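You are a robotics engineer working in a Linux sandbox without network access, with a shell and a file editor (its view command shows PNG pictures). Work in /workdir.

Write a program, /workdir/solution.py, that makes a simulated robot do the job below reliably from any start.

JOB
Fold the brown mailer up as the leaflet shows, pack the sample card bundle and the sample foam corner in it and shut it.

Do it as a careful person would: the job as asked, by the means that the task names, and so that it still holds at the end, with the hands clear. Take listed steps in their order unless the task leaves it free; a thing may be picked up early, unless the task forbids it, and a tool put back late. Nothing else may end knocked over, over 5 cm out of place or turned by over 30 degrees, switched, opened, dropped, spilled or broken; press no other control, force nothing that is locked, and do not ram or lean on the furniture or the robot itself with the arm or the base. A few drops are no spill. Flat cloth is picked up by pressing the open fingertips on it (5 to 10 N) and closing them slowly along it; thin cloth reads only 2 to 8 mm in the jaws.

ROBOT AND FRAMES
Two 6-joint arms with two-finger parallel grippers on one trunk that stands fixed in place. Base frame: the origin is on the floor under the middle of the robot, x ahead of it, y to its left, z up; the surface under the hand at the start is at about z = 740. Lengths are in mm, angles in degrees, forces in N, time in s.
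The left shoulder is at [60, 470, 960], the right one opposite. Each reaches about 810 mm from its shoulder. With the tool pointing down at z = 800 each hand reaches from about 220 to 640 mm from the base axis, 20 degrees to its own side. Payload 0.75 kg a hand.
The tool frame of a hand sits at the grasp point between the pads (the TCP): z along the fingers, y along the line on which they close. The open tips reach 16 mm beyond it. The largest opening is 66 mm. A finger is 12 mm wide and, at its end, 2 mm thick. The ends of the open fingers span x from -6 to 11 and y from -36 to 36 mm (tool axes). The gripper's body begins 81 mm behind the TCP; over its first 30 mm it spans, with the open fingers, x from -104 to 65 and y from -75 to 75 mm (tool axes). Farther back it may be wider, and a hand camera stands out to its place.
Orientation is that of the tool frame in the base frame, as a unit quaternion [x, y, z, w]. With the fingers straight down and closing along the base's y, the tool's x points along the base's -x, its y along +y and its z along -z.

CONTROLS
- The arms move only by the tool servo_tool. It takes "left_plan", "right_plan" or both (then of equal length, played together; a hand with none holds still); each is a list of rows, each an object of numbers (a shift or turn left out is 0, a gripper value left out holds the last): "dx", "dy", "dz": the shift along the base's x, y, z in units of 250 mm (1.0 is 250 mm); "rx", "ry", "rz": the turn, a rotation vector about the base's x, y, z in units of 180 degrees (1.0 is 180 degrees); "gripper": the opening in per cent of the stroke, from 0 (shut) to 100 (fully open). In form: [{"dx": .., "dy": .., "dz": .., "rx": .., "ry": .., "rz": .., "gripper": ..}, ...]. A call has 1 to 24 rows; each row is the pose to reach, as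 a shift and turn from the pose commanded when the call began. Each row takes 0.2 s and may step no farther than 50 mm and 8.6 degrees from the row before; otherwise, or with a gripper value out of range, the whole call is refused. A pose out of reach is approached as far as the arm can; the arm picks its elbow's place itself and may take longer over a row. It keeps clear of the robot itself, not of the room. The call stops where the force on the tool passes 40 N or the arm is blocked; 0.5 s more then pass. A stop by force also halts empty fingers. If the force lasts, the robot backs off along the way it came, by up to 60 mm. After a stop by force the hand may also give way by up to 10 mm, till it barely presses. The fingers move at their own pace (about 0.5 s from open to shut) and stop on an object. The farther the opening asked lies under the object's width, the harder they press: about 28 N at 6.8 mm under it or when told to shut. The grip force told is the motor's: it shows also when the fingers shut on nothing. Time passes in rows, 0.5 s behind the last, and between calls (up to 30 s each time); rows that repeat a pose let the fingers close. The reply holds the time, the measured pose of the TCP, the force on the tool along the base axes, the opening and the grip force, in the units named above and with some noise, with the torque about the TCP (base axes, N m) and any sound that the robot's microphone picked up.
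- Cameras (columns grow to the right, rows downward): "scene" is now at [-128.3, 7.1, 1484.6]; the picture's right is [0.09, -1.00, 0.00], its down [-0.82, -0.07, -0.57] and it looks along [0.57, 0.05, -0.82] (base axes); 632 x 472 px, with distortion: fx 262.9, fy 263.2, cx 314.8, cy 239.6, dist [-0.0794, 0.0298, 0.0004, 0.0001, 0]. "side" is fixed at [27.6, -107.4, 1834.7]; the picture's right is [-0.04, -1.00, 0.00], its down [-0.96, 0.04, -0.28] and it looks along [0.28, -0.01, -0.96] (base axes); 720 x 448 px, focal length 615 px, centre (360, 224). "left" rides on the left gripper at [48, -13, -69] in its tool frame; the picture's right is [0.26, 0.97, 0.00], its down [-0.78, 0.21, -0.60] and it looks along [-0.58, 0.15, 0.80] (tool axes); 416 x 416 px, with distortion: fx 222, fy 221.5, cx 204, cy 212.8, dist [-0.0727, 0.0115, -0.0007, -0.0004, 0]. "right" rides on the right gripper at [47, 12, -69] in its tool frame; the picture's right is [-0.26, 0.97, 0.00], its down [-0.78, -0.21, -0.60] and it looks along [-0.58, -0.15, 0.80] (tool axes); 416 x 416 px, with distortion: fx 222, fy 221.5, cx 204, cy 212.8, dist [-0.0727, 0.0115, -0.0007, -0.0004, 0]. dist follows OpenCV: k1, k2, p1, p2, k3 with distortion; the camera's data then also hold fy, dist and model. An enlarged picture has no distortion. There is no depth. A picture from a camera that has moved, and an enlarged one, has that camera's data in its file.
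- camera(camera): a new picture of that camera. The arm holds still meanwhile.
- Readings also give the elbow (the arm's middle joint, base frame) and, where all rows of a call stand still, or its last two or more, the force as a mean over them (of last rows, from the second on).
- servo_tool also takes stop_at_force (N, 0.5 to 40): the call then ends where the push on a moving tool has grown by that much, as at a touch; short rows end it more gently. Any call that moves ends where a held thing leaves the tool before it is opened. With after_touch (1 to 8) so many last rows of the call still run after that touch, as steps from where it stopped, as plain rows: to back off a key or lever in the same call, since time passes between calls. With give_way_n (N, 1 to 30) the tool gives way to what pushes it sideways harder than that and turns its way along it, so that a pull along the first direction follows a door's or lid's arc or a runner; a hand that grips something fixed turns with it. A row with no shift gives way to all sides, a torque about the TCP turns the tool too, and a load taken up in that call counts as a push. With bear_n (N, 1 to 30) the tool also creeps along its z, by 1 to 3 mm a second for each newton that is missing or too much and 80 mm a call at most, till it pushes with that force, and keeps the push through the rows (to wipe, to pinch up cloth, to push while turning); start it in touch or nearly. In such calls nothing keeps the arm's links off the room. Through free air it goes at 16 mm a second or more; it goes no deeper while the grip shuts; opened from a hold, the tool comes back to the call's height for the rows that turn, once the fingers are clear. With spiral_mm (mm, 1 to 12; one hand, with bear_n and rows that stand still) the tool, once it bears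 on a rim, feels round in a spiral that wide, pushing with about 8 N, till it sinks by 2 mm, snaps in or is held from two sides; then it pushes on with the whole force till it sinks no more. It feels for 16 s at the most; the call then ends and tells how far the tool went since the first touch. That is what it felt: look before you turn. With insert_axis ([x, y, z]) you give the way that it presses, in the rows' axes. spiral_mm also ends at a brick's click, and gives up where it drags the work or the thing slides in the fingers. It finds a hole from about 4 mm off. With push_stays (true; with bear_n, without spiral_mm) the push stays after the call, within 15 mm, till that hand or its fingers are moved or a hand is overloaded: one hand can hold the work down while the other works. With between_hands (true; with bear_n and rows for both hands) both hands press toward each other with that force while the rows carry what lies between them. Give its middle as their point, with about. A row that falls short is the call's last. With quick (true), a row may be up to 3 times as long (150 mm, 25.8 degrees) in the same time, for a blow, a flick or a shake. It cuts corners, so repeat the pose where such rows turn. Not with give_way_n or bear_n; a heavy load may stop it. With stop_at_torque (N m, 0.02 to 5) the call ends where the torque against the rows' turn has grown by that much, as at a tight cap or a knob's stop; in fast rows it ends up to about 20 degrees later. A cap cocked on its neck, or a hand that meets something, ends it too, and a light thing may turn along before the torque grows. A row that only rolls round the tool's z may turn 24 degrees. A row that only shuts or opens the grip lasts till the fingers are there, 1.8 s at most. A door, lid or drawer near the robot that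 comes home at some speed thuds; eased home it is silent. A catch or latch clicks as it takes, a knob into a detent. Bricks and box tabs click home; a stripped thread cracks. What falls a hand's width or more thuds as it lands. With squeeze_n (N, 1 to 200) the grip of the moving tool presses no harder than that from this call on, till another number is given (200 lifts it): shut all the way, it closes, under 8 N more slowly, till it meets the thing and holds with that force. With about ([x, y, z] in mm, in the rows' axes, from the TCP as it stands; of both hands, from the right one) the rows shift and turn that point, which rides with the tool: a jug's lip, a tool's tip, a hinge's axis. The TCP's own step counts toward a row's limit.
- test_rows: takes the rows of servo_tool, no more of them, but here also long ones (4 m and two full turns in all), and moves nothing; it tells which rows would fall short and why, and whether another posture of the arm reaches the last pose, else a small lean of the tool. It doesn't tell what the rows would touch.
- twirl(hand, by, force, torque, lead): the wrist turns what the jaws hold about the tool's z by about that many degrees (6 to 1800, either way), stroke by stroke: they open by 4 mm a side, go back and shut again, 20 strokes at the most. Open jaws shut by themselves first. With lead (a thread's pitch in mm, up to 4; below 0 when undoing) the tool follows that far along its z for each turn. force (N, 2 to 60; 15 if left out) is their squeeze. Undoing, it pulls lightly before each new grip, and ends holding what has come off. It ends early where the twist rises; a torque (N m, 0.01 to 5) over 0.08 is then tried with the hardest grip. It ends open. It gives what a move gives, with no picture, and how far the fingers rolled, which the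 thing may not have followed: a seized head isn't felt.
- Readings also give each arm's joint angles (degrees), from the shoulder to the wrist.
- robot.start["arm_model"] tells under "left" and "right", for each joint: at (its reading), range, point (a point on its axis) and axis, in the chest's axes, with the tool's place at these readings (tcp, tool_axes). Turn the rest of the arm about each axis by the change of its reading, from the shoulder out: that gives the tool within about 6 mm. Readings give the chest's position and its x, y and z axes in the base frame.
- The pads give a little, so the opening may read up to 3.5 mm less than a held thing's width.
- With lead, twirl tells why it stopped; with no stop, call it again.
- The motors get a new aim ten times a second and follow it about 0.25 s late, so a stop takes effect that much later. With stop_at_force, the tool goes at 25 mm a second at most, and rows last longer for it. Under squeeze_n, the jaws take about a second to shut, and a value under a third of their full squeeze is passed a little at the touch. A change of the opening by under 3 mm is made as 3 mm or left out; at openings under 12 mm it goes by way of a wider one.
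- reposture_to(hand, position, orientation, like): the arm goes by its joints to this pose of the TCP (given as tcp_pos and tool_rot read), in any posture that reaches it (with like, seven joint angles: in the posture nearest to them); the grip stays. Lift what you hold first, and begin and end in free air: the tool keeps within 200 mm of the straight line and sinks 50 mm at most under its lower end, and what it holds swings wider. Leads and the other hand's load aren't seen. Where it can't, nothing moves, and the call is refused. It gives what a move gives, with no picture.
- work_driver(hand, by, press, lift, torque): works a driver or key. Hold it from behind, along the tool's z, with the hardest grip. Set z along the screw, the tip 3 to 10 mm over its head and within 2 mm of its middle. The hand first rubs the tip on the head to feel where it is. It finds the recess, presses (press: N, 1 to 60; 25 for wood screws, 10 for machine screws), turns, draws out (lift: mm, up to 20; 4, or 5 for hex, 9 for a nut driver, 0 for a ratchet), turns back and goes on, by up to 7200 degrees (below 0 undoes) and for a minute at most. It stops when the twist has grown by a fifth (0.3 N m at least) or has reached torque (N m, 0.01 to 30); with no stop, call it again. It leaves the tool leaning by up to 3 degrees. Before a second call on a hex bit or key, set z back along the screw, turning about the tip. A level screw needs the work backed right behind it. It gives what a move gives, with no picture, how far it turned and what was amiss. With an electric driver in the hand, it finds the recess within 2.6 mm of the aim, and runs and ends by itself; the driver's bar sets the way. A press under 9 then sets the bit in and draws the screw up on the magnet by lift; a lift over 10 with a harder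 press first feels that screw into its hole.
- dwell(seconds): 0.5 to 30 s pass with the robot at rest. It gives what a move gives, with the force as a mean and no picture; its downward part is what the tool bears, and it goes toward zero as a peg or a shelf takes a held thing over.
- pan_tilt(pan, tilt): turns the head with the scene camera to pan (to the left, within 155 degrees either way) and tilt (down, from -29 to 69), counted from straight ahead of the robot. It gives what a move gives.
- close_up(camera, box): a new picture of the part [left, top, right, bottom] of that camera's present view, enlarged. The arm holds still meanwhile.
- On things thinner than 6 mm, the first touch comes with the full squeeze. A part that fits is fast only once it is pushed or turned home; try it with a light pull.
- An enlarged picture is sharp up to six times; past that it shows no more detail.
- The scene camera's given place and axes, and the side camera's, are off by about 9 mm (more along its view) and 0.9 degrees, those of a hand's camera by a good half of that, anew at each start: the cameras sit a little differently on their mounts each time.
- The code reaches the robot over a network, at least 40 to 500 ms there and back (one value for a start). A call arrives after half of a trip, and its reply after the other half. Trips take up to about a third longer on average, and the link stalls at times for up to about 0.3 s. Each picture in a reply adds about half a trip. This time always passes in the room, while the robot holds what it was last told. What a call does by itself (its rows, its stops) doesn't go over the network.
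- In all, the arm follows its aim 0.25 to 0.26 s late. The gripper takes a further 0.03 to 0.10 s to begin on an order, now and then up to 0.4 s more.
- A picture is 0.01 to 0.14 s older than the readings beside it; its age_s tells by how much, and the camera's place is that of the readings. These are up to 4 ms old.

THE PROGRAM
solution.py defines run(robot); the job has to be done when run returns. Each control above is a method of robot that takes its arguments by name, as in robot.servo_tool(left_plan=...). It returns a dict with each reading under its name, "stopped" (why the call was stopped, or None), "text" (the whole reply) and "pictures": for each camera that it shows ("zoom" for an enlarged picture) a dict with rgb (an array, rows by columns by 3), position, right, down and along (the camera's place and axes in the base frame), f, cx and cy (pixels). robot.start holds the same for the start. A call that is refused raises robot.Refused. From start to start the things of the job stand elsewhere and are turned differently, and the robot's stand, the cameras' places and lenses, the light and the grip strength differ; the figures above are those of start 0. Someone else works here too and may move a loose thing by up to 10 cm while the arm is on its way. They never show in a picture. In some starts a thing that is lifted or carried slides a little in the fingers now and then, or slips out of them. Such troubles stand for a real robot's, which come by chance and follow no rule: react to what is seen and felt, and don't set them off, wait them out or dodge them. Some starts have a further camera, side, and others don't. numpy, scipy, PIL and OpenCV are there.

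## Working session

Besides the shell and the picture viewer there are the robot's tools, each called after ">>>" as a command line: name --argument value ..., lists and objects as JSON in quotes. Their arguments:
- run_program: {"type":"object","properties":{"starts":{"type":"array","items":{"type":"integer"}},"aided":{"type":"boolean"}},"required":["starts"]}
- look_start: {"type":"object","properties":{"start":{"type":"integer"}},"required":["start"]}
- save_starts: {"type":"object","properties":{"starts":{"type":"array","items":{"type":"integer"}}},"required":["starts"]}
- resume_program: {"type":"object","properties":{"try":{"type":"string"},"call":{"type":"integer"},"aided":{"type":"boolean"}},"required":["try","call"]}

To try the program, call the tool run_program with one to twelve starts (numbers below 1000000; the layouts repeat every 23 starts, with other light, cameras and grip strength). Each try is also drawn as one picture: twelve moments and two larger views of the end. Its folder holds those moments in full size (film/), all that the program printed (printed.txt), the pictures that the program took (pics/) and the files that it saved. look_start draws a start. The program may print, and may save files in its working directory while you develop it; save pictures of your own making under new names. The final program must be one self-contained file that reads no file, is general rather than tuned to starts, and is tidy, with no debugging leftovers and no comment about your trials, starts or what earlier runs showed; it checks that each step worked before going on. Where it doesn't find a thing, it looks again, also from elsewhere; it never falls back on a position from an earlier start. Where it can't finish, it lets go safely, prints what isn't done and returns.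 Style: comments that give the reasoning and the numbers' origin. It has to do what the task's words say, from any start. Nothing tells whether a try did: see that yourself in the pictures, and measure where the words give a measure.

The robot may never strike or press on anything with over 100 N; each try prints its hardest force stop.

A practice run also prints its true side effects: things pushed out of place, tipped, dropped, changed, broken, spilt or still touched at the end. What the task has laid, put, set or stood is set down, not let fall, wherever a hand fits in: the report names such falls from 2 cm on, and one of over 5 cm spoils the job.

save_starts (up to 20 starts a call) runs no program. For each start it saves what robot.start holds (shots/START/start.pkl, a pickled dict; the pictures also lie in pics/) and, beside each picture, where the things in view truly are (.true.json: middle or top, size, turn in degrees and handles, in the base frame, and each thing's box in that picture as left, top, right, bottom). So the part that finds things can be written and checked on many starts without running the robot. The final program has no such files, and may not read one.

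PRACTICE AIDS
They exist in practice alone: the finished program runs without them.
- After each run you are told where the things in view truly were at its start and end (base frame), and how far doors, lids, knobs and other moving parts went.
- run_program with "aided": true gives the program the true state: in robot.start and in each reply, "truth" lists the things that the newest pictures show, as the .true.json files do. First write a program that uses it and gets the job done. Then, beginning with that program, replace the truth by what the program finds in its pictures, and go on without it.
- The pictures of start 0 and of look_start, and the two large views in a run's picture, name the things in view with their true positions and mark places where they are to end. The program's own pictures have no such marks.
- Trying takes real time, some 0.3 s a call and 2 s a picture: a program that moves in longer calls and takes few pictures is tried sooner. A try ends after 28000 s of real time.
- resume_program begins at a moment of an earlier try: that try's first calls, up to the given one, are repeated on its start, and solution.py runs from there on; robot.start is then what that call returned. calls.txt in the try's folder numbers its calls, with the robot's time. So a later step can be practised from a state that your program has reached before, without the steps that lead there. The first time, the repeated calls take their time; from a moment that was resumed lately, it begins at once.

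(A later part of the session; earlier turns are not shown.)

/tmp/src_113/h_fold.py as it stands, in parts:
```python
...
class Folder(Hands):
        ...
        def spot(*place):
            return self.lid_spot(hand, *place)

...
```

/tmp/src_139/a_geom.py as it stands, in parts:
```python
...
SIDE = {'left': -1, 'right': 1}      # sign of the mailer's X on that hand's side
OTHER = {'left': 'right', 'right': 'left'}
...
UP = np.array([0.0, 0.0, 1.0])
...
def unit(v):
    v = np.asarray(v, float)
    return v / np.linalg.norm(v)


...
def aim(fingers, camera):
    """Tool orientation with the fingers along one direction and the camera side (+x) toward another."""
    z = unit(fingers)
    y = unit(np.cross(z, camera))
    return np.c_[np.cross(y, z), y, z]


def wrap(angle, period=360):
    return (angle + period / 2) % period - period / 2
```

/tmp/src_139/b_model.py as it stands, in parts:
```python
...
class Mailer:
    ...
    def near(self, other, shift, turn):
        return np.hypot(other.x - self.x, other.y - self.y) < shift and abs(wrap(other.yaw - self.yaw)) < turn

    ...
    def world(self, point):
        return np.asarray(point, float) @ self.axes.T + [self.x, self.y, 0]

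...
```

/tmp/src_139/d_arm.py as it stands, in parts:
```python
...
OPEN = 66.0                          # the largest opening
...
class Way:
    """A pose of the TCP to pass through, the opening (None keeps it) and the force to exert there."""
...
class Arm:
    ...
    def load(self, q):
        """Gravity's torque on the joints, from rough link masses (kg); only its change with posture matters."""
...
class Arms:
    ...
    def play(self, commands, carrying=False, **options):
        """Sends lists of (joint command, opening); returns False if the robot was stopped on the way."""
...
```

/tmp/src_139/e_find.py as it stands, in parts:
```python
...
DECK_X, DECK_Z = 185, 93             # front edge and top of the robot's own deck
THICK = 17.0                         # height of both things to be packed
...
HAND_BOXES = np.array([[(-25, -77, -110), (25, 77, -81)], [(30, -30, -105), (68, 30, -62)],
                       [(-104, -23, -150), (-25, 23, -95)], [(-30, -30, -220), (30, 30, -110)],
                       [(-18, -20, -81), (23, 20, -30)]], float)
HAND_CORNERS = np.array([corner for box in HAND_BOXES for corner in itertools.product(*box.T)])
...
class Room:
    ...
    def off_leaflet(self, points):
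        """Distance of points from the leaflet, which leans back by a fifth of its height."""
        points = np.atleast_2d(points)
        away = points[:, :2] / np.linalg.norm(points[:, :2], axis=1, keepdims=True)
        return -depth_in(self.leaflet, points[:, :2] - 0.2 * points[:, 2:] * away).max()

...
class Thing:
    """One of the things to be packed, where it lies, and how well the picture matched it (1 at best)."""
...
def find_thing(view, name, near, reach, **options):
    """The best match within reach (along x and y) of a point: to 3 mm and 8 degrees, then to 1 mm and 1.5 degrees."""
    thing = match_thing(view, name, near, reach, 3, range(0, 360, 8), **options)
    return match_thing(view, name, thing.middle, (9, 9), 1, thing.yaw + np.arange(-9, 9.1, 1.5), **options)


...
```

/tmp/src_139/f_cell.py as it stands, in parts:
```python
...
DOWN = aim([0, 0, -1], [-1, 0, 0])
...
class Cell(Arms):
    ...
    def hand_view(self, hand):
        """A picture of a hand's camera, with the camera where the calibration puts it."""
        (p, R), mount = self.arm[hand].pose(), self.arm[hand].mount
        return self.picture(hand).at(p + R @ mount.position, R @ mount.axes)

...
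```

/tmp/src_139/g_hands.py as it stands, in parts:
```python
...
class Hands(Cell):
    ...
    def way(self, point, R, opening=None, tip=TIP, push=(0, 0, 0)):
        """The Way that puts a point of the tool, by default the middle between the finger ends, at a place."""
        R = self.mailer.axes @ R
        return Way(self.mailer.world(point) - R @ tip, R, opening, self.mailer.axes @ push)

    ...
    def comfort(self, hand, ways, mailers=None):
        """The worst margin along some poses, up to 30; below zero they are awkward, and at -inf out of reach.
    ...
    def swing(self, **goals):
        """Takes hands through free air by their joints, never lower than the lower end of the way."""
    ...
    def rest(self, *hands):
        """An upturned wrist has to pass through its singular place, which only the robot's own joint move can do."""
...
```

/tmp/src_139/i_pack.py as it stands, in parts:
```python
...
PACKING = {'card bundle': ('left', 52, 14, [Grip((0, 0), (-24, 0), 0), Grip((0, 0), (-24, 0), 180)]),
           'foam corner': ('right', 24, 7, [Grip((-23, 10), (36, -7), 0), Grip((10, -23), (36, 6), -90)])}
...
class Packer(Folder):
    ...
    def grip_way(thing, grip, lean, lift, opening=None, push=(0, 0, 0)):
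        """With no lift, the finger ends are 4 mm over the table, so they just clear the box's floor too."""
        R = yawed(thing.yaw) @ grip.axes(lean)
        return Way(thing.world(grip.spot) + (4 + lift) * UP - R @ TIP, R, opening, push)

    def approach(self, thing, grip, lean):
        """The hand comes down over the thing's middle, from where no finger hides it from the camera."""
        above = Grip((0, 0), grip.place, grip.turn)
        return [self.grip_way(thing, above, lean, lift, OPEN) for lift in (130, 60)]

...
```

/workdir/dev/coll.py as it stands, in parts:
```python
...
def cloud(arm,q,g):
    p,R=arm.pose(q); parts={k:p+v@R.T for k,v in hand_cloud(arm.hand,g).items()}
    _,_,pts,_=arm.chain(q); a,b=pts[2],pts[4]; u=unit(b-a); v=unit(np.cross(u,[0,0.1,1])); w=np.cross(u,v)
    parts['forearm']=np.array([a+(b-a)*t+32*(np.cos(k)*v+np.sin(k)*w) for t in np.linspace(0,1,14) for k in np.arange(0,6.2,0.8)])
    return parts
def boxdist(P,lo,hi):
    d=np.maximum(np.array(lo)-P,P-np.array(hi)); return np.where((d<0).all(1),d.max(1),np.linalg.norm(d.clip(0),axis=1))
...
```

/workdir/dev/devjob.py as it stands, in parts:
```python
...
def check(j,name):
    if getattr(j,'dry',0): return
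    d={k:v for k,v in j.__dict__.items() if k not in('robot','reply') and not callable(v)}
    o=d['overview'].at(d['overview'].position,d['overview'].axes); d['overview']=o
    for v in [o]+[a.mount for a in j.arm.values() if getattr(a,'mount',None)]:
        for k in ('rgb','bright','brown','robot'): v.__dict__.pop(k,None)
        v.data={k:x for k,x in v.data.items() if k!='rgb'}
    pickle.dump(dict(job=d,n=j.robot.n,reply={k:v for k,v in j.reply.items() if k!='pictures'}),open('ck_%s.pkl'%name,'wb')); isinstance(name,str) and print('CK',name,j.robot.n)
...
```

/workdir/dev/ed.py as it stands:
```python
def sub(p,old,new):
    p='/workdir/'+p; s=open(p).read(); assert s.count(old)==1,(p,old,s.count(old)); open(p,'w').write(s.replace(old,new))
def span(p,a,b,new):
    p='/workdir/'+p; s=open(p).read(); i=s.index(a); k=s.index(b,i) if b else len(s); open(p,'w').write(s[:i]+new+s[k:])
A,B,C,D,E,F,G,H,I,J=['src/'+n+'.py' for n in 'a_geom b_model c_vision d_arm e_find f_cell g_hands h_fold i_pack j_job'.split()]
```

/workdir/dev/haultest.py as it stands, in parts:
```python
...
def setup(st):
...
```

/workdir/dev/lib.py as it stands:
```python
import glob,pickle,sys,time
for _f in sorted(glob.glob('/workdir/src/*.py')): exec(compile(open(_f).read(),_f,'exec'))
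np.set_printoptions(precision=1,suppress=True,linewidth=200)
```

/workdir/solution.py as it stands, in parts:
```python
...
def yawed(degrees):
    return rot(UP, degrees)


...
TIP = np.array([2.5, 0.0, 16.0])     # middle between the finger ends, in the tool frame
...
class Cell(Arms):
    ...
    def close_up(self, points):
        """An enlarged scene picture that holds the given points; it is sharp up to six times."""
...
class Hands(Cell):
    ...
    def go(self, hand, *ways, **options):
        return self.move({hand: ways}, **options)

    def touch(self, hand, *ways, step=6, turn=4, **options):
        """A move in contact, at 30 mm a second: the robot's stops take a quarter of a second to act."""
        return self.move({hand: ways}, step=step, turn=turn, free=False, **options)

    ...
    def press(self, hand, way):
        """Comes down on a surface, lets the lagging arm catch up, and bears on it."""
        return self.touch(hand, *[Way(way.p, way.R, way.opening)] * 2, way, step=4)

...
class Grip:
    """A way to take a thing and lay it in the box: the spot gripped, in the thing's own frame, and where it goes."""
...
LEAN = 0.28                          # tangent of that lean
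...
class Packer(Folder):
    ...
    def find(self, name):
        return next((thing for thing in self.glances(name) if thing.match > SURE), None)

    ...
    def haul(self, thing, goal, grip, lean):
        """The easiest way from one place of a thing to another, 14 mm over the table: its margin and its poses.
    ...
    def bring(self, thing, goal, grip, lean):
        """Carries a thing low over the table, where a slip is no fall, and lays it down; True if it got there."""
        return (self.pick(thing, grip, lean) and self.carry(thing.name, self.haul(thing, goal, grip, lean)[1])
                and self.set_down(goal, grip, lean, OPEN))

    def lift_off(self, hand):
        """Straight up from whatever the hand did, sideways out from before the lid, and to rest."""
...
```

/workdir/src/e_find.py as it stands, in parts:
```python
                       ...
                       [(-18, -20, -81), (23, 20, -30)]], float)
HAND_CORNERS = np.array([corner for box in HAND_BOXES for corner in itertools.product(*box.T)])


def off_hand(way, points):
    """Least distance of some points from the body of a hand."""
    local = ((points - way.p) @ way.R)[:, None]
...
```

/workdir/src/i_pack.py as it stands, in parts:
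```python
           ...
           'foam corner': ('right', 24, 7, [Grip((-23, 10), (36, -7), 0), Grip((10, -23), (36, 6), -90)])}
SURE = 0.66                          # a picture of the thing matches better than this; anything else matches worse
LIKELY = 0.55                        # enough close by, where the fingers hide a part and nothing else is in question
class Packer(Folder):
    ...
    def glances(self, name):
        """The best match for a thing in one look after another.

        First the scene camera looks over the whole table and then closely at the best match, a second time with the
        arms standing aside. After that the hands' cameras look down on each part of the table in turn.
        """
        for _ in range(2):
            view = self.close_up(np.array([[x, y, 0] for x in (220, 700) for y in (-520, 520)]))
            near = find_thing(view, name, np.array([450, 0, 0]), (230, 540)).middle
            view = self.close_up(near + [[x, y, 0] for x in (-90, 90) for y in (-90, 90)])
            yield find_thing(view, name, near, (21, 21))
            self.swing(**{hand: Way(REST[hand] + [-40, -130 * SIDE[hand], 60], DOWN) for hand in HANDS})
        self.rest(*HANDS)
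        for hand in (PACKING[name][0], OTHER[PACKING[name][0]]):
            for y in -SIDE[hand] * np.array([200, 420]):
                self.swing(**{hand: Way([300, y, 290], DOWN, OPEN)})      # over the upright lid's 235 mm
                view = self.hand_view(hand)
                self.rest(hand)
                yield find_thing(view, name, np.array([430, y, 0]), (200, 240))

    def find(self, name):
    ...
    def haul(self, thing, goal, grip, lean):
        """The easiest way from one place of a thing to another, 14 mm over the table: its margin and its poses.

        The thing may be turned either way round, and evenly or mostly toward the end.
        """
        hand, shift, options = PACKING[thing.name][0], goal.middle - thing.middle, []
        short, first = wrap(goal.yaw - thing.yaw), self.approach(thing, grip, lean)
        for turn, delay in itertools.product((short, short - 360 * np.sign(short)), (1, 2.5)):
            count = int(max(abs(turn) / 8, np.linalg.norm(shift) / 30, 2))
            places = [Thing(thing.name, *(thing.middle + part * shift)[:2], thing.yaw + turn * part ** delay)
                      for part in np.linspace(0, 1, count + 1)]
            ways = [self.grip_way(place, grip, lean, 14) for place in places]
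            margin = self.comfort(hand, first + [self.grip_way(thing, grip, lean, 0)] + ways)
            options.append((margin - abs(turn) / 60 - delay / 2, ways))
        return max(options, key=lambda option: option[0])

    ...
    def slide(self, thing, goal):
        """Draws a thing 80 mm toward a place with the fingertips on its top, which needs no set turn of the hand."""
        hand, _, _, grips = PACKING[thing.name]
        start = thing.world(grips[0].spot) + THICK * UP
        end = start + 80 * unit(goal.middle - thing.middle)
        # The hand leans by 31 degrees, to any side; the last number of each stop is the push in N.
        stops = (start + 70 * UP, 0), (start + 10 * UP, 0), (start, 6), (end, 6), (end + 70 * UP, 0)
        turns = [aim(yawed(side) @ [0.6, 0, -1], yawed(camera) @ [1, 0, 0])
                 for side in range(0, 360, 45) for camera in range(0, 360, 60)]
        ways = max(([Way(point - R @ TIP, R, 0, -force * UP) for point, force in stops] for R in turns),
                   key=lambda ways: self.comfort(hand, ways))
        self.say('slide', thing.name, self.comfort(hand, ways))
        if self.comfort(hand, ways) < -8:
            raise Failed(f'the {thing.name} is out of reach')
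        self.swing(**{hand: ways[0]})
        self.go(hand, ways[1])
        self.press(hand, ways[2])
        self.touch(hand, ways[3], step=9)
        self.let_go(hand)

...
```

View /workdir/v/s815.png

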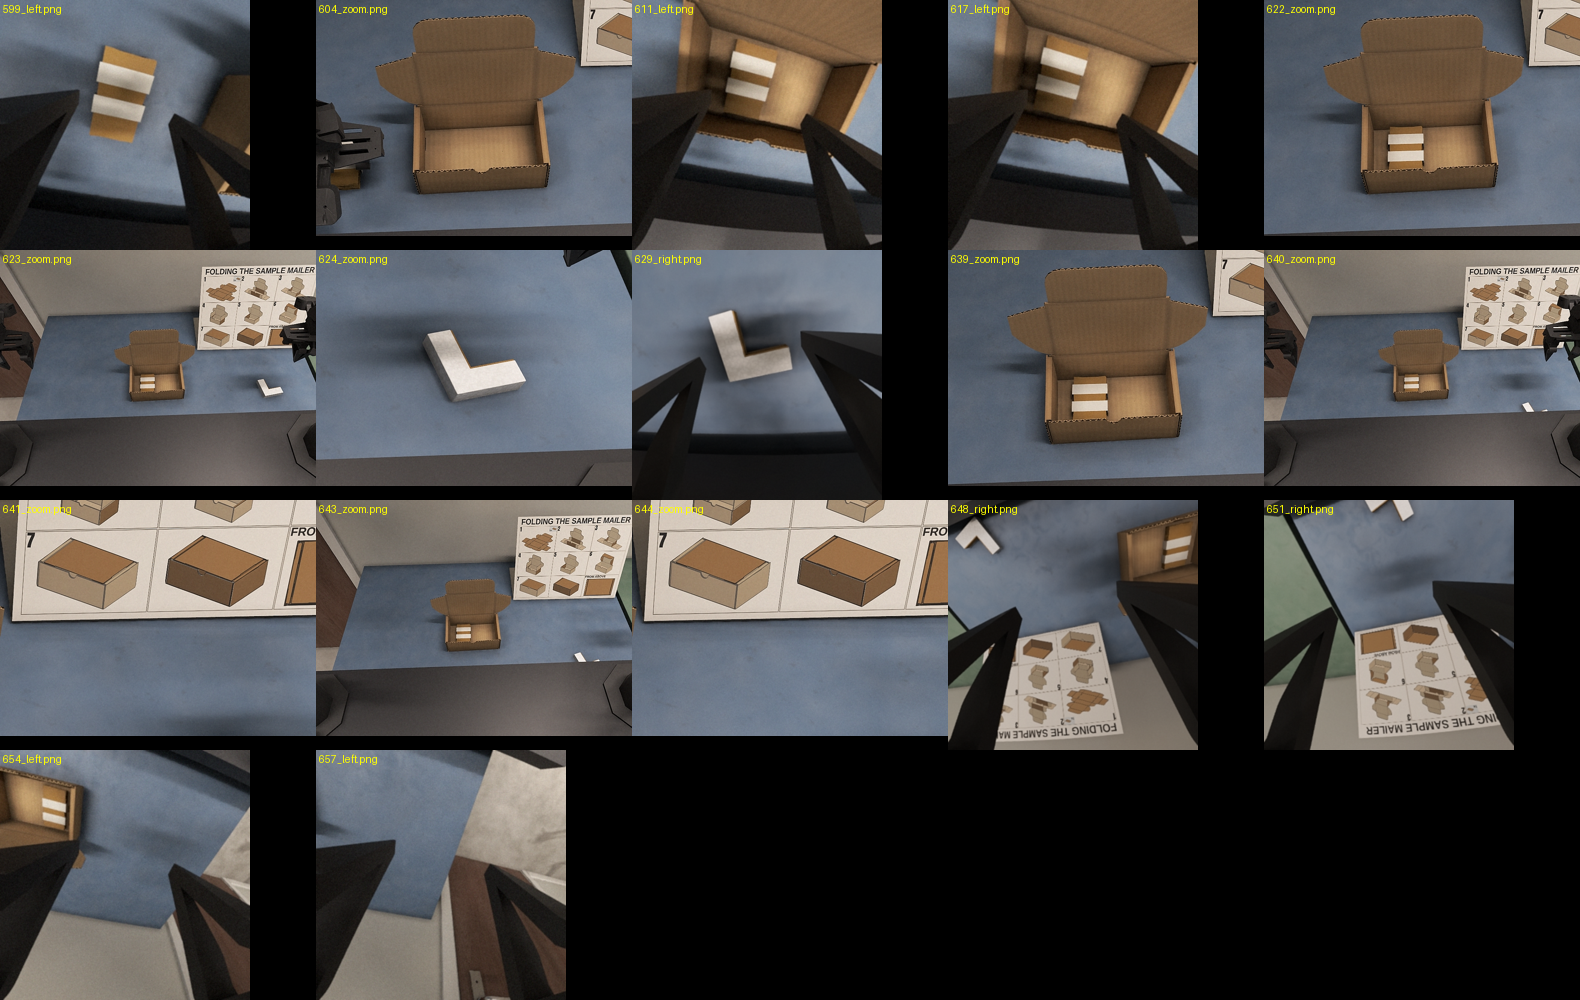

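```bash
cd /workdir; cat dev/dry.py dev/haultest.py dev/coll.py; cat runs/139_start815/pics/629_right.json; python3 - <<'EOF'
import pickle,numpy as np
s=pickle.load(open('/workdir/shots/12/start.pkl','rb'))
print(s['arm_model']['right']['range'])
EOF
```

```text
import sys,os,runpy; sys.path.insert(0,'/workdir/dev')
import devjob
os.makedirs('/tmp/dry',exist_ok=True); os.chdir('/tmp/dry')
runpy.run_path('/workdir/solution.py')['run'](devjob.Dry())
from go import *
def setup(st):
    r=Dry(); j=begin(r,Job)
    v=View(pickle.load(open('/workdir/shots/%d/start.pkl'%st,'rb'))['pictures']['scene'])
    v=View(v.data,white_balance(v)).at(v.position,v.axes); m0=search_mailer(v,Mailer(350,0,0),range(0,360,4),260)
    j.room=Room(v,m0); T={n:find_thing(v,n,np.array([450,0,0]),(230,540)) for n in PACKING}
    j.for_front = j.work_place(395, 10, -90, [(-232, -26), (232, -26), (-125, -95), (125, -95)])
    j.for_box = j.work_place(345, j.for_front.y, -90, [(-235, 0), (235, 0)])
    up={n:90 for n in PANELS if n not in('base','lid','flap','left wing','right wing')}
    j.mailer=j.for_box.but(up|{'lid':4}); return j,T
def parts(j,hand,ways):
    arm=j.arm[hand]; near=edge_points(j.mailer,j.overview.position)[0][::3]; q=arm.posture(ways[0].p,ways[0].R); out=[]
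    for way in ways:
        q=None if q is None else arm.solve(way.p,way.R,q)
        if q is None: return 'unreachable'
        a=np.degrees(q); corners = way.p + HAND_CORNERS @ way.R.T
        out.append([j.room.off_leaflet(corners)-8,(corners[:, ::2] - [DECK_X, DECK_Z]).max(1).min()-8,off_hand(way,near)-14,abs(a[4])-8,a[2]-35,152-a[2],170-np.abs(a[[3,5]]).max()])
    return np.round(np.array(out)).astype(int)
if __name__=='__main__':
    j,T=setup(14)
    print(j.room.leaflet, j.room.table, j.for_box.x,j.for_box.y)
    name='foam corner'; hand,_,_,grips=PACKING[name]
    for thing in (Thing(name,412,-426,9),Thing(name,410,-400,-151)):
        for grip in grips:
            beside=j.in_box(name,(200,0),grip.turn); m,ways=j.haul(thing,beside,grip,LEAN)
            print(thing.middle,thing.yaw,grip.turn,m); p=parts(j,hand,ways); print(p if isinstance(p,str) else p.min(0), '' if isinstance(p,str) else p.argmin(0), len(ways))
from lib import *
from scipy.spatial import cKDTree
def boxpts(x,y,z,s=12):
    g=[np.linspace(a,b,max(2,int(abs(b-a)/s)+2)) for a,b in (x,y,z)]; P=np.stack(np.meshgrid(*g,indexing='ij'),-1).reshape(-1,3)
    lo,hi=P.min(0),P.max(0); return P[((P==lo)|(P==hi)).any(1)]
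def hand_cloud(hand,g):
    parts={}
    for s,n in ((-1,'f-'),(1,'f+')):
        P=[]
        for d in list(range(0,74,5))+[85,97]:
            w=5.5+0.32*min(d,73)
            P+=[[2.5+x,s*(g/2+y),16-d] for x in np.linspace(-w,w,3+int(w/6)) for y in (0.087*min(d,73),min(1.8+0.43*d,27))]
        parts[n]=np.array(P)
    cy=13*SIDE[hand]
    parts['rail']=boxpts((-25,25),(-77,77),(-110,-81)); parts['cam']=boxpts((30,68),(cy-18,cy+18),(-105,-62))
    parts['d405']=boxpts((-104,-25),(-23,23),(-150,-95)); parts['wrist']=boxpts((-30,30),(-30,30),(-220,-110),18)
    return parts
def cloud(arm,q,g):
    p,R=arm.pose(q); parts={k:p+v@R.T for k,v in hand_cloud(arm.hand,g).items()}
    _,_,pts,_=arm.chain(q); a,b=pts[2],pts[4]; u=unit(b-a); v=unit(np.cross(u,[0,0.1,1])); w=np.cross(u,v)
    parts['forearm']=np.array([a+(b-a)*t+32*(np.cos(k)*v+np.sin(k)*w) for t in np.linspace(0,1,14) for k in np.arange(0,6.2,0.8)])
    return parts
def boxdist(P,lo,hi):
    d=np.maximum(np.array(lo)-P,P-np.array(hi)); return np.where((d<0).all(1),d.max(1),np.linalg.norm(d.clip(0),axis=1))
def panel_dist(m,P,names=None):
    out={}
    for n,(R,t) in m.placed().items():
        if names and n not in names: continue
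        L=(P-t)@R; o=PANELS[n]['outline']; near=(L[:,:2]>o.min(0)-25).all(1)&(L[:,:2]<o.max(0)+25).all(1)&(abs(L[:,2])<25)
        if not near.any(): continue
        c=o.astype(np.float32); d=np.array([max(0,-cv2.pointPolygonTest(c,(float(x),float(y)),True)) for x,y in L[near,:2]])
        out[n]=np.hypot(d,L[near,2]-1.5).min()-1.5
    return out
def audit(j,qs,gs,panels=False):
    C={h:cloud(j.arm[h],qs[h],gs[h]) for h in HANDS}; out={}
    A={h:np.vstack(list(C[h].values())) for h in HANDS}; N={h:np.concatenate([[k]*len(v) for k,v in C[h].items()]) for h in HANDS}
    d,i=cKDTree(A['left']).query(A['right']); k=d.argmin(); out['arms']=(d[k],N['left'][i[k]]+'/'+N['right'][k],18)
    for h in HANDS:
        d=boxdist(A[h],[-400,-605,-100],[185,605,93]); out[h[0]+' deck']=(d.min(),N[h][d.argmin()],10)
        d=boxdist(A[h]-np.outer(A[h][:,2],[0.21,0,0]),[497,-700,-100],[900,-10,265]); out[h[0]+' leaflet']=(d.min(),N[h][d.argmin()],10)
        k=~np.isin(N[h],['f-','f+']); out[h[0]+' table']=(A[h][k,2].min(),N[h][k][A[h][k,2].argmin()],12)
        out[h[0]+' q5']=(abs(np.degrees(qs[h][4])),'',14); a=j.arm[h]
        lim=np.degrees(np.minimum(qs[h]-a.limits[:,0],a.limits[:,1]-qs[h])); out[h[0]+' lim']=(lim.min(),'j%d'%lim.argmin(),8)
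        out[h[0]+' reach']=(np.degrees(np.radians(168.7)-qs[h][2]),'',22)
        if panels and j.mailer:
            for part,P in C[h].items():
                if panels=='body' and part in('f-','f+'): continue
                for n,d in panel_dist(j.mailer,P).items(): out['%s %s:%s'%(h[0],part,n)]=(d,'',6)
    return out
def watch(j,panels='body'):
    play=j.play
    def wrapped(commands,**o):
        worst={}; gs={h:j.arm[h].opening for h in HANDS}
        for i in range(max(map(len,commands.values()))):
            qs={h:j.arm[h].q for h in HANDS}
            for h,p in commands.items():
                q,g=p[min(i,len(p)-1)]; qs[h]=q+j.arm[h].lag(q,0)-j.arm[h].lead(q,getattr(j,'_push',{}).get(h,j.arm[h].push)); gs[h]=gs[h] if g is None else g
            for k,v in audit(j,qs,gs,panels).items():
                if v[0]<v[2] and (k=='arms' or k[0] in [h[0] for h in commands]) and v[0]<worst.get(k,(1e9,))[0]: worst[k]=v
        s=' '.join('%s=%.0f%s;'%(k,v[0],v[1] and '('+v[1]+')') for k,v in worst.items())
        if s and s!=getattr(watch,'last',''): print('   !',*[('%s:%d'%(f.name,f.lineno)) for f in __import__('traceback').extract_stack() if f.name not in('wrapped','move','wm') and 'workdir' in f.filename and 'dev' not in f.filename][-2:],s)
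        watch.last=s
        return play(commands,**o)
    j.play=wrapped
    move=j.move
    def wm(ways,**o):
        j._push={h:(w[-1].push+j.arm[h].push)/2 for h,w in ways.items()}
        return move(ways,**o)
    j.move=wm
class Mock:
    Refused=Exception
    def __init__(s,st=12): s.start=pickle.load(open('/workdir/shots/%d/start.pkl'%st,'rb'))
def mock(cls,m,st=12):
    j=cls(Mock(st)); j.mailer=m
    for h,a in j.arm.items(): a.q=a.wanted=a.command=a.solve(REST[h],DOWN,a.q); a.synced=True
    def play(commands,**o):
        for h,p in commands.items():
            a=j.arm[h]; a.q=a.command=p[-1][0]
            for q,g in p:
                if g is not None: a.opening=a.width=g
        return True
    j.play=play; return j
{"position": [342.7, -425.7, 897.8], "right": [-0.1502, -0.9849, -0.0866], "down": [-0.9144, 0.1051, 0.3909], "along": [-0.3759, 0.138, -0.9163], "f": 222.0, "cx": 204.0, "cy": 212.8, "fy": 221.5, "dist": [-0.0727, 0.0115, -0.0007, -0.0004, 0], "model": "radial", "age_s": 0.088}[[-175.0, 175.0], [-104.0, 70.0], [0.0, 0.0], [2.0, 178.0], [-175.0, 175.0], [-105.0, 126.0], [-175.0, 175.0]]
```

View /workdir/runs/139_start815/pics/629_right.png

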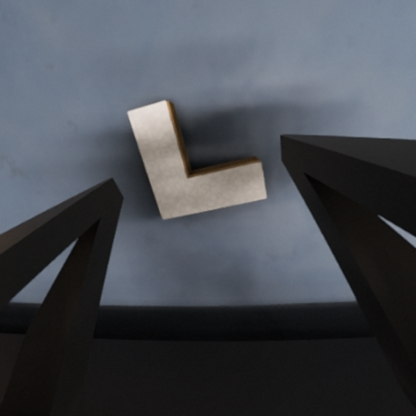

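```bash
cd /workdir/dev; nproc; cat > /tmp/e1.py <<'EOF'
from ed import *
sub(E, '''        corners = way.p + HAND_CORNERS @ way.R.T
        return min(self.off_leaflet(corners), (corners[:, ::2] - [DECK_X, DECK_Z]).max(1).min())
''', '''        corners = way.p + HAND_CORNERS @ way.R.T
        if way.opening:
            fingers = [(FINGER_RIM + [0, way.opening / 2, 0]) * [1, side, 1] for side in (-1, 1)]
            corners = np.vstack([corners, way.p + np.vstack(fingers) @ way.R.T])
        return min(self.off_leaflet(corners), (corners[:, ::2] - [DECK_X, DECK_Z]).max(1).min())
''')
sub(E, '''HAND_CORNERS = np.array([corner for box in HAND_BOXES for corner in itertools.product(*box.T)])
''', '''HAND_CORNERS = np.array([corner for box in HAND_BOXES for corner in itertools.product(*box.T)])
# The outside of a finger, a wedge that stands 27 mm out from its pad at the root.
FINGER_RIM = np.array([(2.5 + side * half, y, z) for half, y, z in ((6, 2, 16), (24, 27, -42), (29, 27, -57))
                       for side in (-1, 1)])
''')
sub(I, '''        arms standing aside. After that the hands' cameras look down on each part of the table in turn.
''', '''        arms standing aside. After that the hands' cameras look down on each part of the table in turn, beginning with
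        the strip that the deck hides from the scene camera.
''')
sub(I, '''        for hand in (PACKING[name][0], OTHER[PACKING[name][0]]):
            for y in -SIDE[hand] * np.array([200, 420]):
                self.swing(**{hand: Way([300, y, 290], DOWN, OPEN)})      # over the upright lid's 235 mm
                view = self.hand_view(hand)
                self.rest(hand)
                yield find_thing(view, name, np.array([430, y, 0]), (200, 240))
''', '''        # For each part: the hand's x and its forward lean, and the middle and the reach in x of what it then sees.
        parts = (340, -0.45, 210, 70), (300, 0, 430, 200)
        for hand in (PACKING[name][0], OTHER[PACKING[name][0]]):
            for (x, lean, middle, reach), y in itertools.product(parts, -SIDE[hand] * np.array([420, 200])):
                # The fingers stay over the upright lid's 235 mm.
                self.swing(**{hand: Way([x, y, 290], aim([lean, 0, -1], [-1, 0, 0]), OPEN)})
                view = self.hand_view(hand)
                self.rest(hand)
                yield find_thing(view, name, np.array([middle, y, 0]), (reach, 240))
''')
sub(I, '''        hand, shift, options = PACKING[thing.name][0], goal.middle - thing.middle, []
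        short, first = wrap(goal.yaw - thing.yaw), self.approach(thing, grip, lean)
''', '''        hand, shift, options = PACKING[thing.name][0], goal.middle - thing.middle, []
        short = wrap(goal.yaw - thing.yaw)
        first = self.approach(thing, grip, lean) + [self.grip_way(thing, grip, lean, lift, OPEN) for lift in (40, 0)]
''')
sub(I, '''            margin = self.comfort(hand, first + [self.grip_way(thing, grip, lean, 0)] + ways)
''', '''            margin = self.comfort(hand, first + ways)
''')
sub(I, '''        hand, _, _, grips = PACKING[thing.name]
        start = thing.world(grips[0].spot) + THICK * UP
        end = start + 80 * unit(goal.middle - thing.middle)
''', '''        hand, onward = PACKING[thing.name][0], unit(goal.middle - thing.middle)
        # Drawn by its leading end, a thing follows straight; by the deck, that is the end which stands out.
        ends = thing.world([(*end, THICK) for end in ENDS[thing.name]])
        start = ends[np.argmax(ends @ onward - 10 * np.maximum(DECK_X + 25 - ends[:, 0], 0))]
        end = start + 80 * onward
''')
sub(I, '''        stops = (start + 70 * UP, 0), (start + 10 * UP, 0), (start, 6), (end, 6), (end + 70 * UP, 0)
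''', '''        stops = (start + 100 * UP, 0), (start + 10 * UP, 0), (start, 6), (end, 6), (end + 70 * UP, 0)
''')
sub(I, '''SURE = 0.66 ''', '''# Spots on top of each thing, 12 mm in from its corners.
ENDS = {'card bundle': list(itertools.product((-13, 13), (-33, 33))), 'foam corner': [(-23, 23), (-23, -23), (23, -23)]}
SURE = 0.66 ''')
EOF
PYTHONPATH=.:$PYTHONPATH python3 /tmp/e1.py
cat > deck1.py <<'EOF'
from haultest import *
import lib, multiprocessing as mp, io, contextlib
def case(a):
    st,name,x,y,yaw=a
    j,T=setup(st); j.say=lambda *a: log.append(' '.join(str(np.round(v,0) if isinstance(v,(float,np.floating,np.ndarray)) else v) for v in a if v is not name)) if a[0] in('load','park','slide') else 0
    j.note=lambda t:0; log=[]; hand=PACKING[name][0]
    thing=Thing(name,x,y,yaw); j.holds=lambda n:True; j.hand_view=lambda h:0; j.confirm=lambda:0
    lib.find_thing=lambda v,n,near,*a,**k:Thing(n,*near[:2],cur[0].yaw); cur=[thing]
    sd=j.set_down
    def set_down(t,*a): cur[0]=t; return sd(t,*a)
    j.set_down=set_down
    worst={}; play=j.play
    def wrapped(commands,**o):
        for h,p in commands.items():
            g0=j.arm[h].opening
            for q,g in p:
                g0=g0 if g is None else g; C=cloud(j.arm[h],q,g0)
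                for k,P in C.items():
                    d=boxdist(P,[-400,-605,30],[185,605,93]).min()
                    if d<worst.get('d',(99,))[0]: worst['d']=(round(d),k)
        return play(commands,**o)
    j.play=wrapped
    try: r=j.load(thing,j.for_box)
    except Failed as e: r='FAILED %s'%e
    return '%s %s %d %d %d -> %s deck %s | %s'%(st,name[:4],x,y,yaw,r,worst.get('d'),'; '.join(log))
if __name__=='__main__':
    rng=np.random.default_rng(int(sys.argv[1])); cases=[]
    for k in range(int(sys.argv[2])):
        name=list(PACKING)[k%2]; s=-SIDE[PACKING[name][0]]
        cases.append((10,name,int(rng.uniform(165,265)),int(s*rng.uniform(230,460)),int(rng.uniform(-180,180))))
    cases.sort(key=lambda c:(c[1],c[2]))
    with mp.Pool(int(os.environ.get('NP',4))) as p:
        for r in p.imap(case,cases): print(r,flush=True)
EOF
export OMP_NUM_THREADS=1 OPENBLAS_NUM_THREADS=1; time timeout 550 python3 deck1.py 1 48
```

```text
2
10 card 168 351 -14 -> False deck (-1, 'f+') | load -62.0; park -61.0 [370. 400.   0.] 1.0; slide 2.0
10 card 175 375 -43 -> False deck (17, 'f-') | load -52.0; park -48.0 [370. 400.   0.] 1.0; slide 14.0
10 card 175 276 -77 -> False deck (22, 'f-') | load -38.0; park -32.0 [330. 360.   0.] 1.0; slide 18.0
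10 card 179 418 65 -> False deck (25, 'f+') | load -38.0; park -35.0 [370. 400.   0.] 1.0; slide 14.0
10 card 184 248 127 -> False deck (30, 'f-') | load -39.0; park -36.0 [330. 360.   0.] -0.0; slide 26.0
10 card 185 290 90 -> False deck (30, 'f-') | load -20.0; park -15.0 [290. 360.   0.] 1.0; slide 24.0
10 card 186 377 109 -> False deck (31, 'f-') | load -37.0; park -24.0 [370. 400.   0.] 1.0; slide 19.0
10 card 192 231 52 -> False deck (38, 'f-') | load -38.0; park -33.0 [330. 360.   0.] 1.0; slide 30
10 card 197 411 -70 -> False deck (40, 'cam') | load -27.0; park -14.0 [370. 400.   0.] 1.0; slide 18.0
10 card 216 448 -128 -> False deck (55, 'cam') | load -23.0; park -9.0 [370. 400.   0.] 1.0; slide 21.0
10 card 216 256 44 -> False deck (60, 'f-') | load -28.0; park -15.0 [330. 360.   0.] 1.0; slide 30
10 card 223 423 81 -> False deck (21, 'cam') | load -8.0; park 8.0 [370. 400.   0.] 1.0
10 card 224 289 122 -> False deck (15, 'f+') | load -12.0; park 3.0 [330. 360.   0.] 1.0
10 card 233 345 -152 -> False deck (43, 'd405') | load -19.0; park -10.0 [370. 400.   0.] 1.0; slide 30
10 card 234 271 -37 -> False deck (7, 'f+') | load -16.0; park -3.0 [330. 360.   0.] 1.0
10 card 234 259 -44 -> False deck (13, 'f+') | load -12.0; park 4.0 [330. 360.   0.] 1.0
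10 card 247 324 17 -> False deck (1, 'rail') | load -8.0; park -4.0 [330. 360.   0.] 1.0
10 card 247 433 57 -> True deck (11, 'cam') | load -1.0
10 card 248 244 117 -> False deck (35, 'rail') | load -17.0; park 16.0 [330. 360.   0.] 1.0
10 card 251 375 111 -> True deck (19, 'd405') | load 4.0
10 card 254 327 32 -> True deck (12, 'd405') | load -0.0
10 card 261 396 14 -> True deck (9, 'rail') | load -1.0
10 card 262 408 104 -> True deck (19, 'd405') | load 8.0
10 card 264 285 -87 -> False deck (37, 'cam') | load -7.0; park 20.0 [330. 360.   0.] 0.0
10 foam 165 -290 -28 -> FAILED the foam corner is out of reach deck None | load -55.0; park -53.0 [ 370. -400.    0.] 1.0; slide -12.0
10 foam 167 -403 13 -> False deck (5, 'f+') | load -39.0; park -36.0 [ 370. -400.    0.] 1.0; slide 8.0
10 foam 167 -384 150 -> False deck (9, 'f+') | load -47.0; park -45.0 [ 370. -400.    0.] 1.0; slide 12.0
10 foam 171 -377 126 -> False deck (13, 'f-') | load -45.0; park -41.0 [ 370. -400.    0.] 1.0; slide 14.0
10 foam 172 -289 94 -> False deck (7, 'f+') | load -42.0; park -38.0 [ 290. -360.    0.] 1.0; slide 10.0
10 foam 181 -316 -65 -> False deck (2, 'f-') | load -51.0; park -34.0 [ 290. -360.    0.] 1.0; slide 5.0
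10 foam 189 -406 -103 -> False deck (26, 'f-') | load -41.0; park -18.0 [ 370. -400.    0.] 1.0; slide 16.0
10 foam 192 -266 169 -> False deck (22, 'f-') | load -38.0; park -19.0 [ 330. -360.    0.] 1.0; slide 18.0
10 foam 193 -341 173 -> False deck (23, 'f+') | load -37.0; park -18.0 [ 370. -400.    0.] 1.0; slide 18.0
10 foam 196 -302 27 -> False deck (37, 'f+') | load -21.0; park -20.0 [ 290. -360.    0.] 1.0; slide 29.0
10 foam 199 -355 -109 -> False deck (38, 'f-') | load -35.0; park -11.0 [ 370. -400.    0.] 1.0; slide 25.0
10 foam 201 -333 -47 -> False deck (12, 'f-') | load -39.0; park -37.0 [ 290. -360.    0.] 1.0; slide 15.0
10 foam 207 -382 -15 -> False deck (8, 'f-') | load -10.0; park -3.0 [ 370. -400.    0.] 1.0
10 foam 210 -260 -34 -> False deck (28, 'f-') | load -31.0; park -16.0 [ 370. -400.    0.] 1.0; slide 24.0
10 foam 213 -278 -132 -> False deck (57, 'f-') | load -34.0; park -8.0 [ 330. -360.    0.] 1.0; slide 30
10 foam 215 -347 91 -> False deck (12, 'cam') | load -8.0; park 3.0 [ 290. -360.    0.] 1.0
10 foam 236 -422 -78 -> False deck (36, 'cam') | load -20.0; park 18.0 [ 330. -400.    0.] 1.0
10 foam 237 -380 -24 -> False deck (33, 'f-') | load -8.0; park 13.0 [ 370. -400.    0.] 1.0
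10 foam 240 -367 150 -> True deck (11, 'f+') | load -0.0
10 foam 242 -370 150 -> True deck (13, 'rail') | load -0.0
10 foam 243 -274 108 -> True deck (7, 'cam') | load -5.0
10 foam 251 -431 -10 -> True deck (21, 'd405') | load 7.0
10 foam 259 -301 -27 -> False deck (33, 'cam') | load -17.0; park 10.0 [ 330. -360.    0.] 0.0
10 foam 261 -264 -6 -> False deck (41, 'cam') | load -18.0; park 21.0 [ 330. -360.    0.] 0.0
real	5m29.249s
user	10m48.963s
sys	0m0.807s
```

```bash
cd /workdir/dev; cat > /tmp/e1.py <<'EOF'
from ed import *
sub(E, '''        corners = way.p + HAND_CORNERS @ way.R.T
        if way.opening:
            fingers = [(FINGER_RIM + [0, way.opening / 2, 0]) * [1, side, 1] for side in (-1, 1)]
            corners = np.vstack([corners, way.p + np.vstack(fingers) @ way.R.T])
        return min(self.off_leaflet(corners), (corners[:, ::2] - [DECK_X, DECK_Z]).max(1).min())
''', '''        corners, spare = way.p + HAND_CORNERS @ way.R.T, 0
        if way.opening:                              # open fingers stand out, and a last look may yet shift the grip
            fingers = [(FINGER_RIM + [0, way.opening / 2, 0]) * [1, side, 1] for side in (-1, 1)]
            corners, spare = np.vstack([corners, way.p + np.vstack(fingers) @ way.R.T]), 6
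        return min(self.off_leaflet(corners), (corners[:, ::2] - [DECK_X, DECK_Z]).max(1).min() - spare)
''')
EOF
PYTHONPATH=.:$PYTHONPATH python3 /tmp/e1.py; cd ..; grep -n "comfort(" src/*.py; sed -n 20,60p src/h_fold.py
cat >> dev/r1.py <<'EOF'
def truth_of(j, name):
    j.close_up(np.array([[x, y, 0] for x in (200, 700) for y in (-520, 520)]))
    return [(t['centre'][:2], t['yaw']) for t in j.robot.truth or [] if t['name'] == 'sample ' + name]
def verbose(j):
    gl = j.glances
    def glances(name):
        for k, t in enumerate(gl(name)):
            print('  glance', name[:4], k, t.middle[:2], round(t.yaw), round(t.match, 2), [(x['centre'][:2], x['yaw']) for x in j.robot.truth or [] if x['name'] == 'sample ' + name])
            yield t
    j.glances = glances
def shove(j, name, x, y, yaw):
    """dev: lays a thing 70 mm before a place and pushes it there toward the deck."""
    hand, _, _, grips = PACKING[name]; t = j.find(name); goal = Thing(name, 310, y, yaw)
    turned = [Grip(g.spot[:2], g.place, g.turn + 180) for g in grips]
    m, g, lean = max(((j.haul(t, goal, g, l)[0], g, l) for g in grips + turned for l in (LEAN, 0.6, -0.3)), key=lambda o: o[0])
    print('shove', name, m, j.bring(t, goal, g, lean)); j.lift_off(hand)
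    ends = goal.world([(*e, THICK) for e in ENDS[name]]); start = ends[ends[:, 0].argmax()]; end = start + [x - 310, 0, 0]
    stops = (start + 100 * UP, 0), (start + 10 * UP, 0), (start, 6), (end, 6), (end + [25, 0, 25], 0), (end + [60, 0, 100], 0)
    turns = [aim(yawed(side) @ [0.7, 0, -1], yawed(c) @ [1, 0, 0]) for side in (135, 180, 225) for c in range(0, 360, 60)]
    ways = max(([Way(p - R @ TIP, R, 0, -f * UP) for p, f in stops] for R in turns), key=lambda w: j.comfort(hand, w))
    j.swing(**{hand: ways[0]}); j.go(hand, ways[1]); j.press(hand, ways[2]); j.touch(hand, ways[3], step=9); j.go(hand, *ways[4:], free=False, step=15); j.lift_off(hand)
def t5(robot, ck, places):
    def setup(j):
        both = j.pack_both
        def f():
            for name, p in zip(PACKING, places): shove(j, name, *p)
            check(j, 'shoved'); verbose(j); both()
        j.pack_both = f
    go(robot, ck, 'packed', 'packed', cheat=False, setup=setup)
EOF
printf "import sys; sys.path.insert(0,'/workdir/dev')\nfrom r1 import *\ndef run(robot): t5(robot,'115_start3:left',[(190,330,-100),(195,-380,-70)])\n" > solution.py
```

```text
src/g_hands.py:19:    def comfort(self, hand, ways, mailers=None):
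src/h_fold.py:34:            options.append([(self.comfort(hand, [self.handle_way(m, *choice, -10) for m in ends], ends), choice)
src/h_fold.py:144:        while tilt > 25 and self.comfort(hand, [grip(tilt + 3, OPEN)]) == -np.inf:
src/i_pack.py:82:            margin = self.comfort(hand, first + ways)
src/i_pack.py:170:                   key=lambda ways: self.comfort(hand, ways))
src/i_pack.py:171:        self.say('slide', thing.name, self.comfort(hand, ways))
src/i_pack.py:172:        if self.comfort(hand, ways) < -8:
    def handles(self, goal):
        """For each hand a spot and an orientation to slide the mailer by: easy here and at the goal, and far apart."""
        folds, ends, options = self.mailer.folds, (self.mailer, goal), []
        for hand, s in SIDE.items():
            # A spot will do as long as the creases named with it are still flat.
            spots = ((30, 15, []), (70, 15, [f'{hand} front ear', f'{hand} back ear']),
                     (125, -15, [f'{hand} outer']), (125, 35, [f'{hand} outer']),
                     (195, 0, [f'{hand} outer', f'{hand} inner']),
                     (115, 85, ['back']), (60, 88, ['back']), (55, 170, ['back']))
            leaning = [aim([0.1, 0.45 * s, -1], camera) for camera in ([0, -s, 0], [-1, 0, 0])]
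            choices = [((s * x, y, 5), R) for x, y, creases in spots
                       if all(abs(folds[name]) < 8 for name in creases) for R in leaning]
            if self.mailer.rolled(hand):
                choices = [((s * 75, -24, 65), self.mailer.axes @ flank(hand))]
            options.append([(self.comfort(hand, [self.handle_way(m, *choice, -10) for m in ends], ends), choice)
                            for choice in choices])

        def merit(pair):
            """The hands need 120 mm between them, and the farther apart they are, the better they turn the mailer."""
            (left_margin, left), (right_margin, right) = pair
            apart = min((m.world(left[0]) - m.world(right[0]))[1] for m in ends)
            margins = np.array([left_margin, right_margin, (apart - 120) / 2])
            return (np.minimum(margins, 10) + 2 * np.minimum(margins, 0)).sum() + 0.04 * min(apart, 260)

        return [choice for _, choice in max(itertools.product(*options), key=merit)]

    def handle_way(self, mailer, spot, R, lift=0, push=(0, 0, 0)):
        """A hand on a double wall turns with the mailer; a fingertip on a flat panel need not."""
        if spot[2] > 5:
            R = yawed(mailer.yaw - self.mailer.yaw) @ R
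        return Way(mailer.world(spot) + lift * UP - R @ TIP, R, 0, push)

    def drag(self, goal):
        """Slides the mailer toward a place with both hands, turning it by 40 degrees at most, and looks at it."""
        start = self.mailer
        goal = start.toward(goal, min(1, 40 / max(abs(wrap(goal.yaw - start.yaw)), 1)))
        handles = dict(zip(HANDS, self.handles(goal)))
        self.say('drag', *[h[0] for h in handles.values()])

        def at(hand, mailer, lift=0, push=(0, 0, 0)):
            return self.handle_way(mailer, *handles[hand], lift, push)
```

>>> resume_program --try "115_start3" --call 535 --aided true

```text
start 3: the program ran to its end; ended at 1732 s after 430 calls; force stops 0; side effects: sample cards on the floor; sample corner on the floor; sample corner was dropped, not set down; sample cards was dropped, not set down; sample card bundle was let fall 68 cm into its place; picture: runs/140_start3/film.png
truly, at the start (base frame, mm): brown mailer middle [372.0, 7.0, 741.0], turned -53.0 degrees; sample card bundle middle [593.0, 298.0, 748.0], turned -44.0 degrees; brown mailer inside top [375.0, 9.0, 743.0], turned -53.0 degrees; sample foam corner middle [356.0, -371.0, 748.0], turned -116.0 degrees; brown mailer right front ear middle [372.0, -137.0, 741.0], turned to -0.0 degrees (shut 90.0, open 0.0); brown mailer front wall middle [302.0, -46.0, 741.0], turned to 0.0 degrees (shut 90.0, open 0.0); brown mailer right outer wall middle [448.0, -93.0, 741.0], turned to -0.0 degrees (shut 90.0, open 0.0); brown mailer right wall top middle [469.0, -120.0, 741.0], turned to 0.0 degrees (shut 90.0, open 0.0); brown mailer right inner wall middle [489.0, -148.0, 741.0], turned to 0.0 degrees (shut 90.0, open 0.0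); brown mailer left front ear middle [234.0, 46.0, 741.0], turned to -0.0 degrees (shut 90.0, open 0.0); brown mailer right back ear middle [511.0, -32.0, 741.0], turned to 0.0 degrees (shut 90.0, open 0.0); brown mailer back wall middle [442.0, 60.0, 741.0], turned to -0.0 degrees (shut 90.0, open 0.0); brown mailer left outer wall middle [297.0, 107.0, 741.0], turned to -0.0 degrees (shut 90.0, open 0.0); brown mailer left wall top middle [276.0, 135.0, 741.0], turned to 0.0 degrees (shut 90.0, open 0.0)
truly, at the end (base frame, mm): brown mailer middle [346.0, 8.0, 742.0], turned -89.0 degrees; brown mailer inside top [350.0, 8.0, 743.0], turned -89.0 degrees; sample foam corner middle [-163.0, -521.0, 35.0], turned -99.0 degrees; brown mailer left lid wing middle [406.0, 114.0, 860.0], turned to -2.4 degrees (shut 90.0, open 0.0); brown mailer right lid wing middle [409.0, -96.0, 860.0], turned to -1.4 degrees (shut 90.0, open 0.0); brown mailer left wall top middle [344.0, 98.0, 804.0], turned to 94.9 degrees (shut 90.0, open 0.0); brown mailer left outer wall middle [344.0, 101.0, 773.0], turned to 89.6 degrees (shut 90.0, open 0.0); brown mailer right wall top middle [347.0, -83.0, 804.0], turned to 93.8 degrees (shut 90.0, open 0.0); brown mailer left front ear middle [312.0, 97.0, 772.0], turned to 89.5 degrees (shut 90.0, open 0.0); brown mailer left inner wall middle [344.0, 95.0, 773.0], turned to 85.4 degrees (shut 90.0, open 0.0); brown mailer left back ear middle [376.0, 98.0, 772.0], turned to 89.5 degrees (shut 90.0, open 0.0); brown mailer right outer wall middle [348.0, -86.0, 773.0], turned to 89.6 degrees (shut 90.0, open 0.0); brown mailer right front ear middle [316.0, -83.0, 772.0], turned to 89.5 degrees (shut 90.0, open 0.0); brown mailer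 right inner wall middle [347.0, -79.0, 773.0], turned to 85.6 degrees (shut 90.0, open 0.0); brown mailer right back ear middle [379.0, -82.0, 772.0], turned to 89.5 degrees (shut 90.0, open 0.0); brown mailer tuck flap middle [412.0, 9.0, 942.0], turned to 0.1 degrees (shut 90.0, open 0.0)
truly, parts that move: brown mailer right front ear turns from 90 (shut) to 0 (open) degrees: -0 at the start, -0 to 89.5 on the way, 89.5 at the end; brown mailer front wall turns from 90 (shut) to 0 (open) degrees: 0 at the start, 0 to 89.4 on the way, 89.4 at the end; brown mailer right outer wall turns from 90 (shut) to 0 (open) degrees: -0 at the start, -0 to 89.9 on the way, 89.6 at the end; brown mailer right wall top turns from 90 (shut) to 0 (open) degrees: 0 at the start, 0 to 94.9 on the way, 93.8 at the end; brown mailer right inner wall turns from 90 (shut) to 0 (open) degrees: 0 at the start, 0 to 85.8 on the way, 85.6 at the end; brown mailer left front ear turns from 90 (shut) to 0 (open) degrees: -0 at the start, -0 to 89.5 on the way, 89.5 at the end; brown mailer right back ear turns from 90 (shut) to 0 (open) degrees: 0 at the start, 0 to 89.5 on the way, 89.5 at the end; brown mailer back wall turns from 90 (shut) to 0 (open) degrees: -0 at the start, -0 to 89.3 on the way, 89.3 at the end
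FAILED the card bundle is not in the box
```

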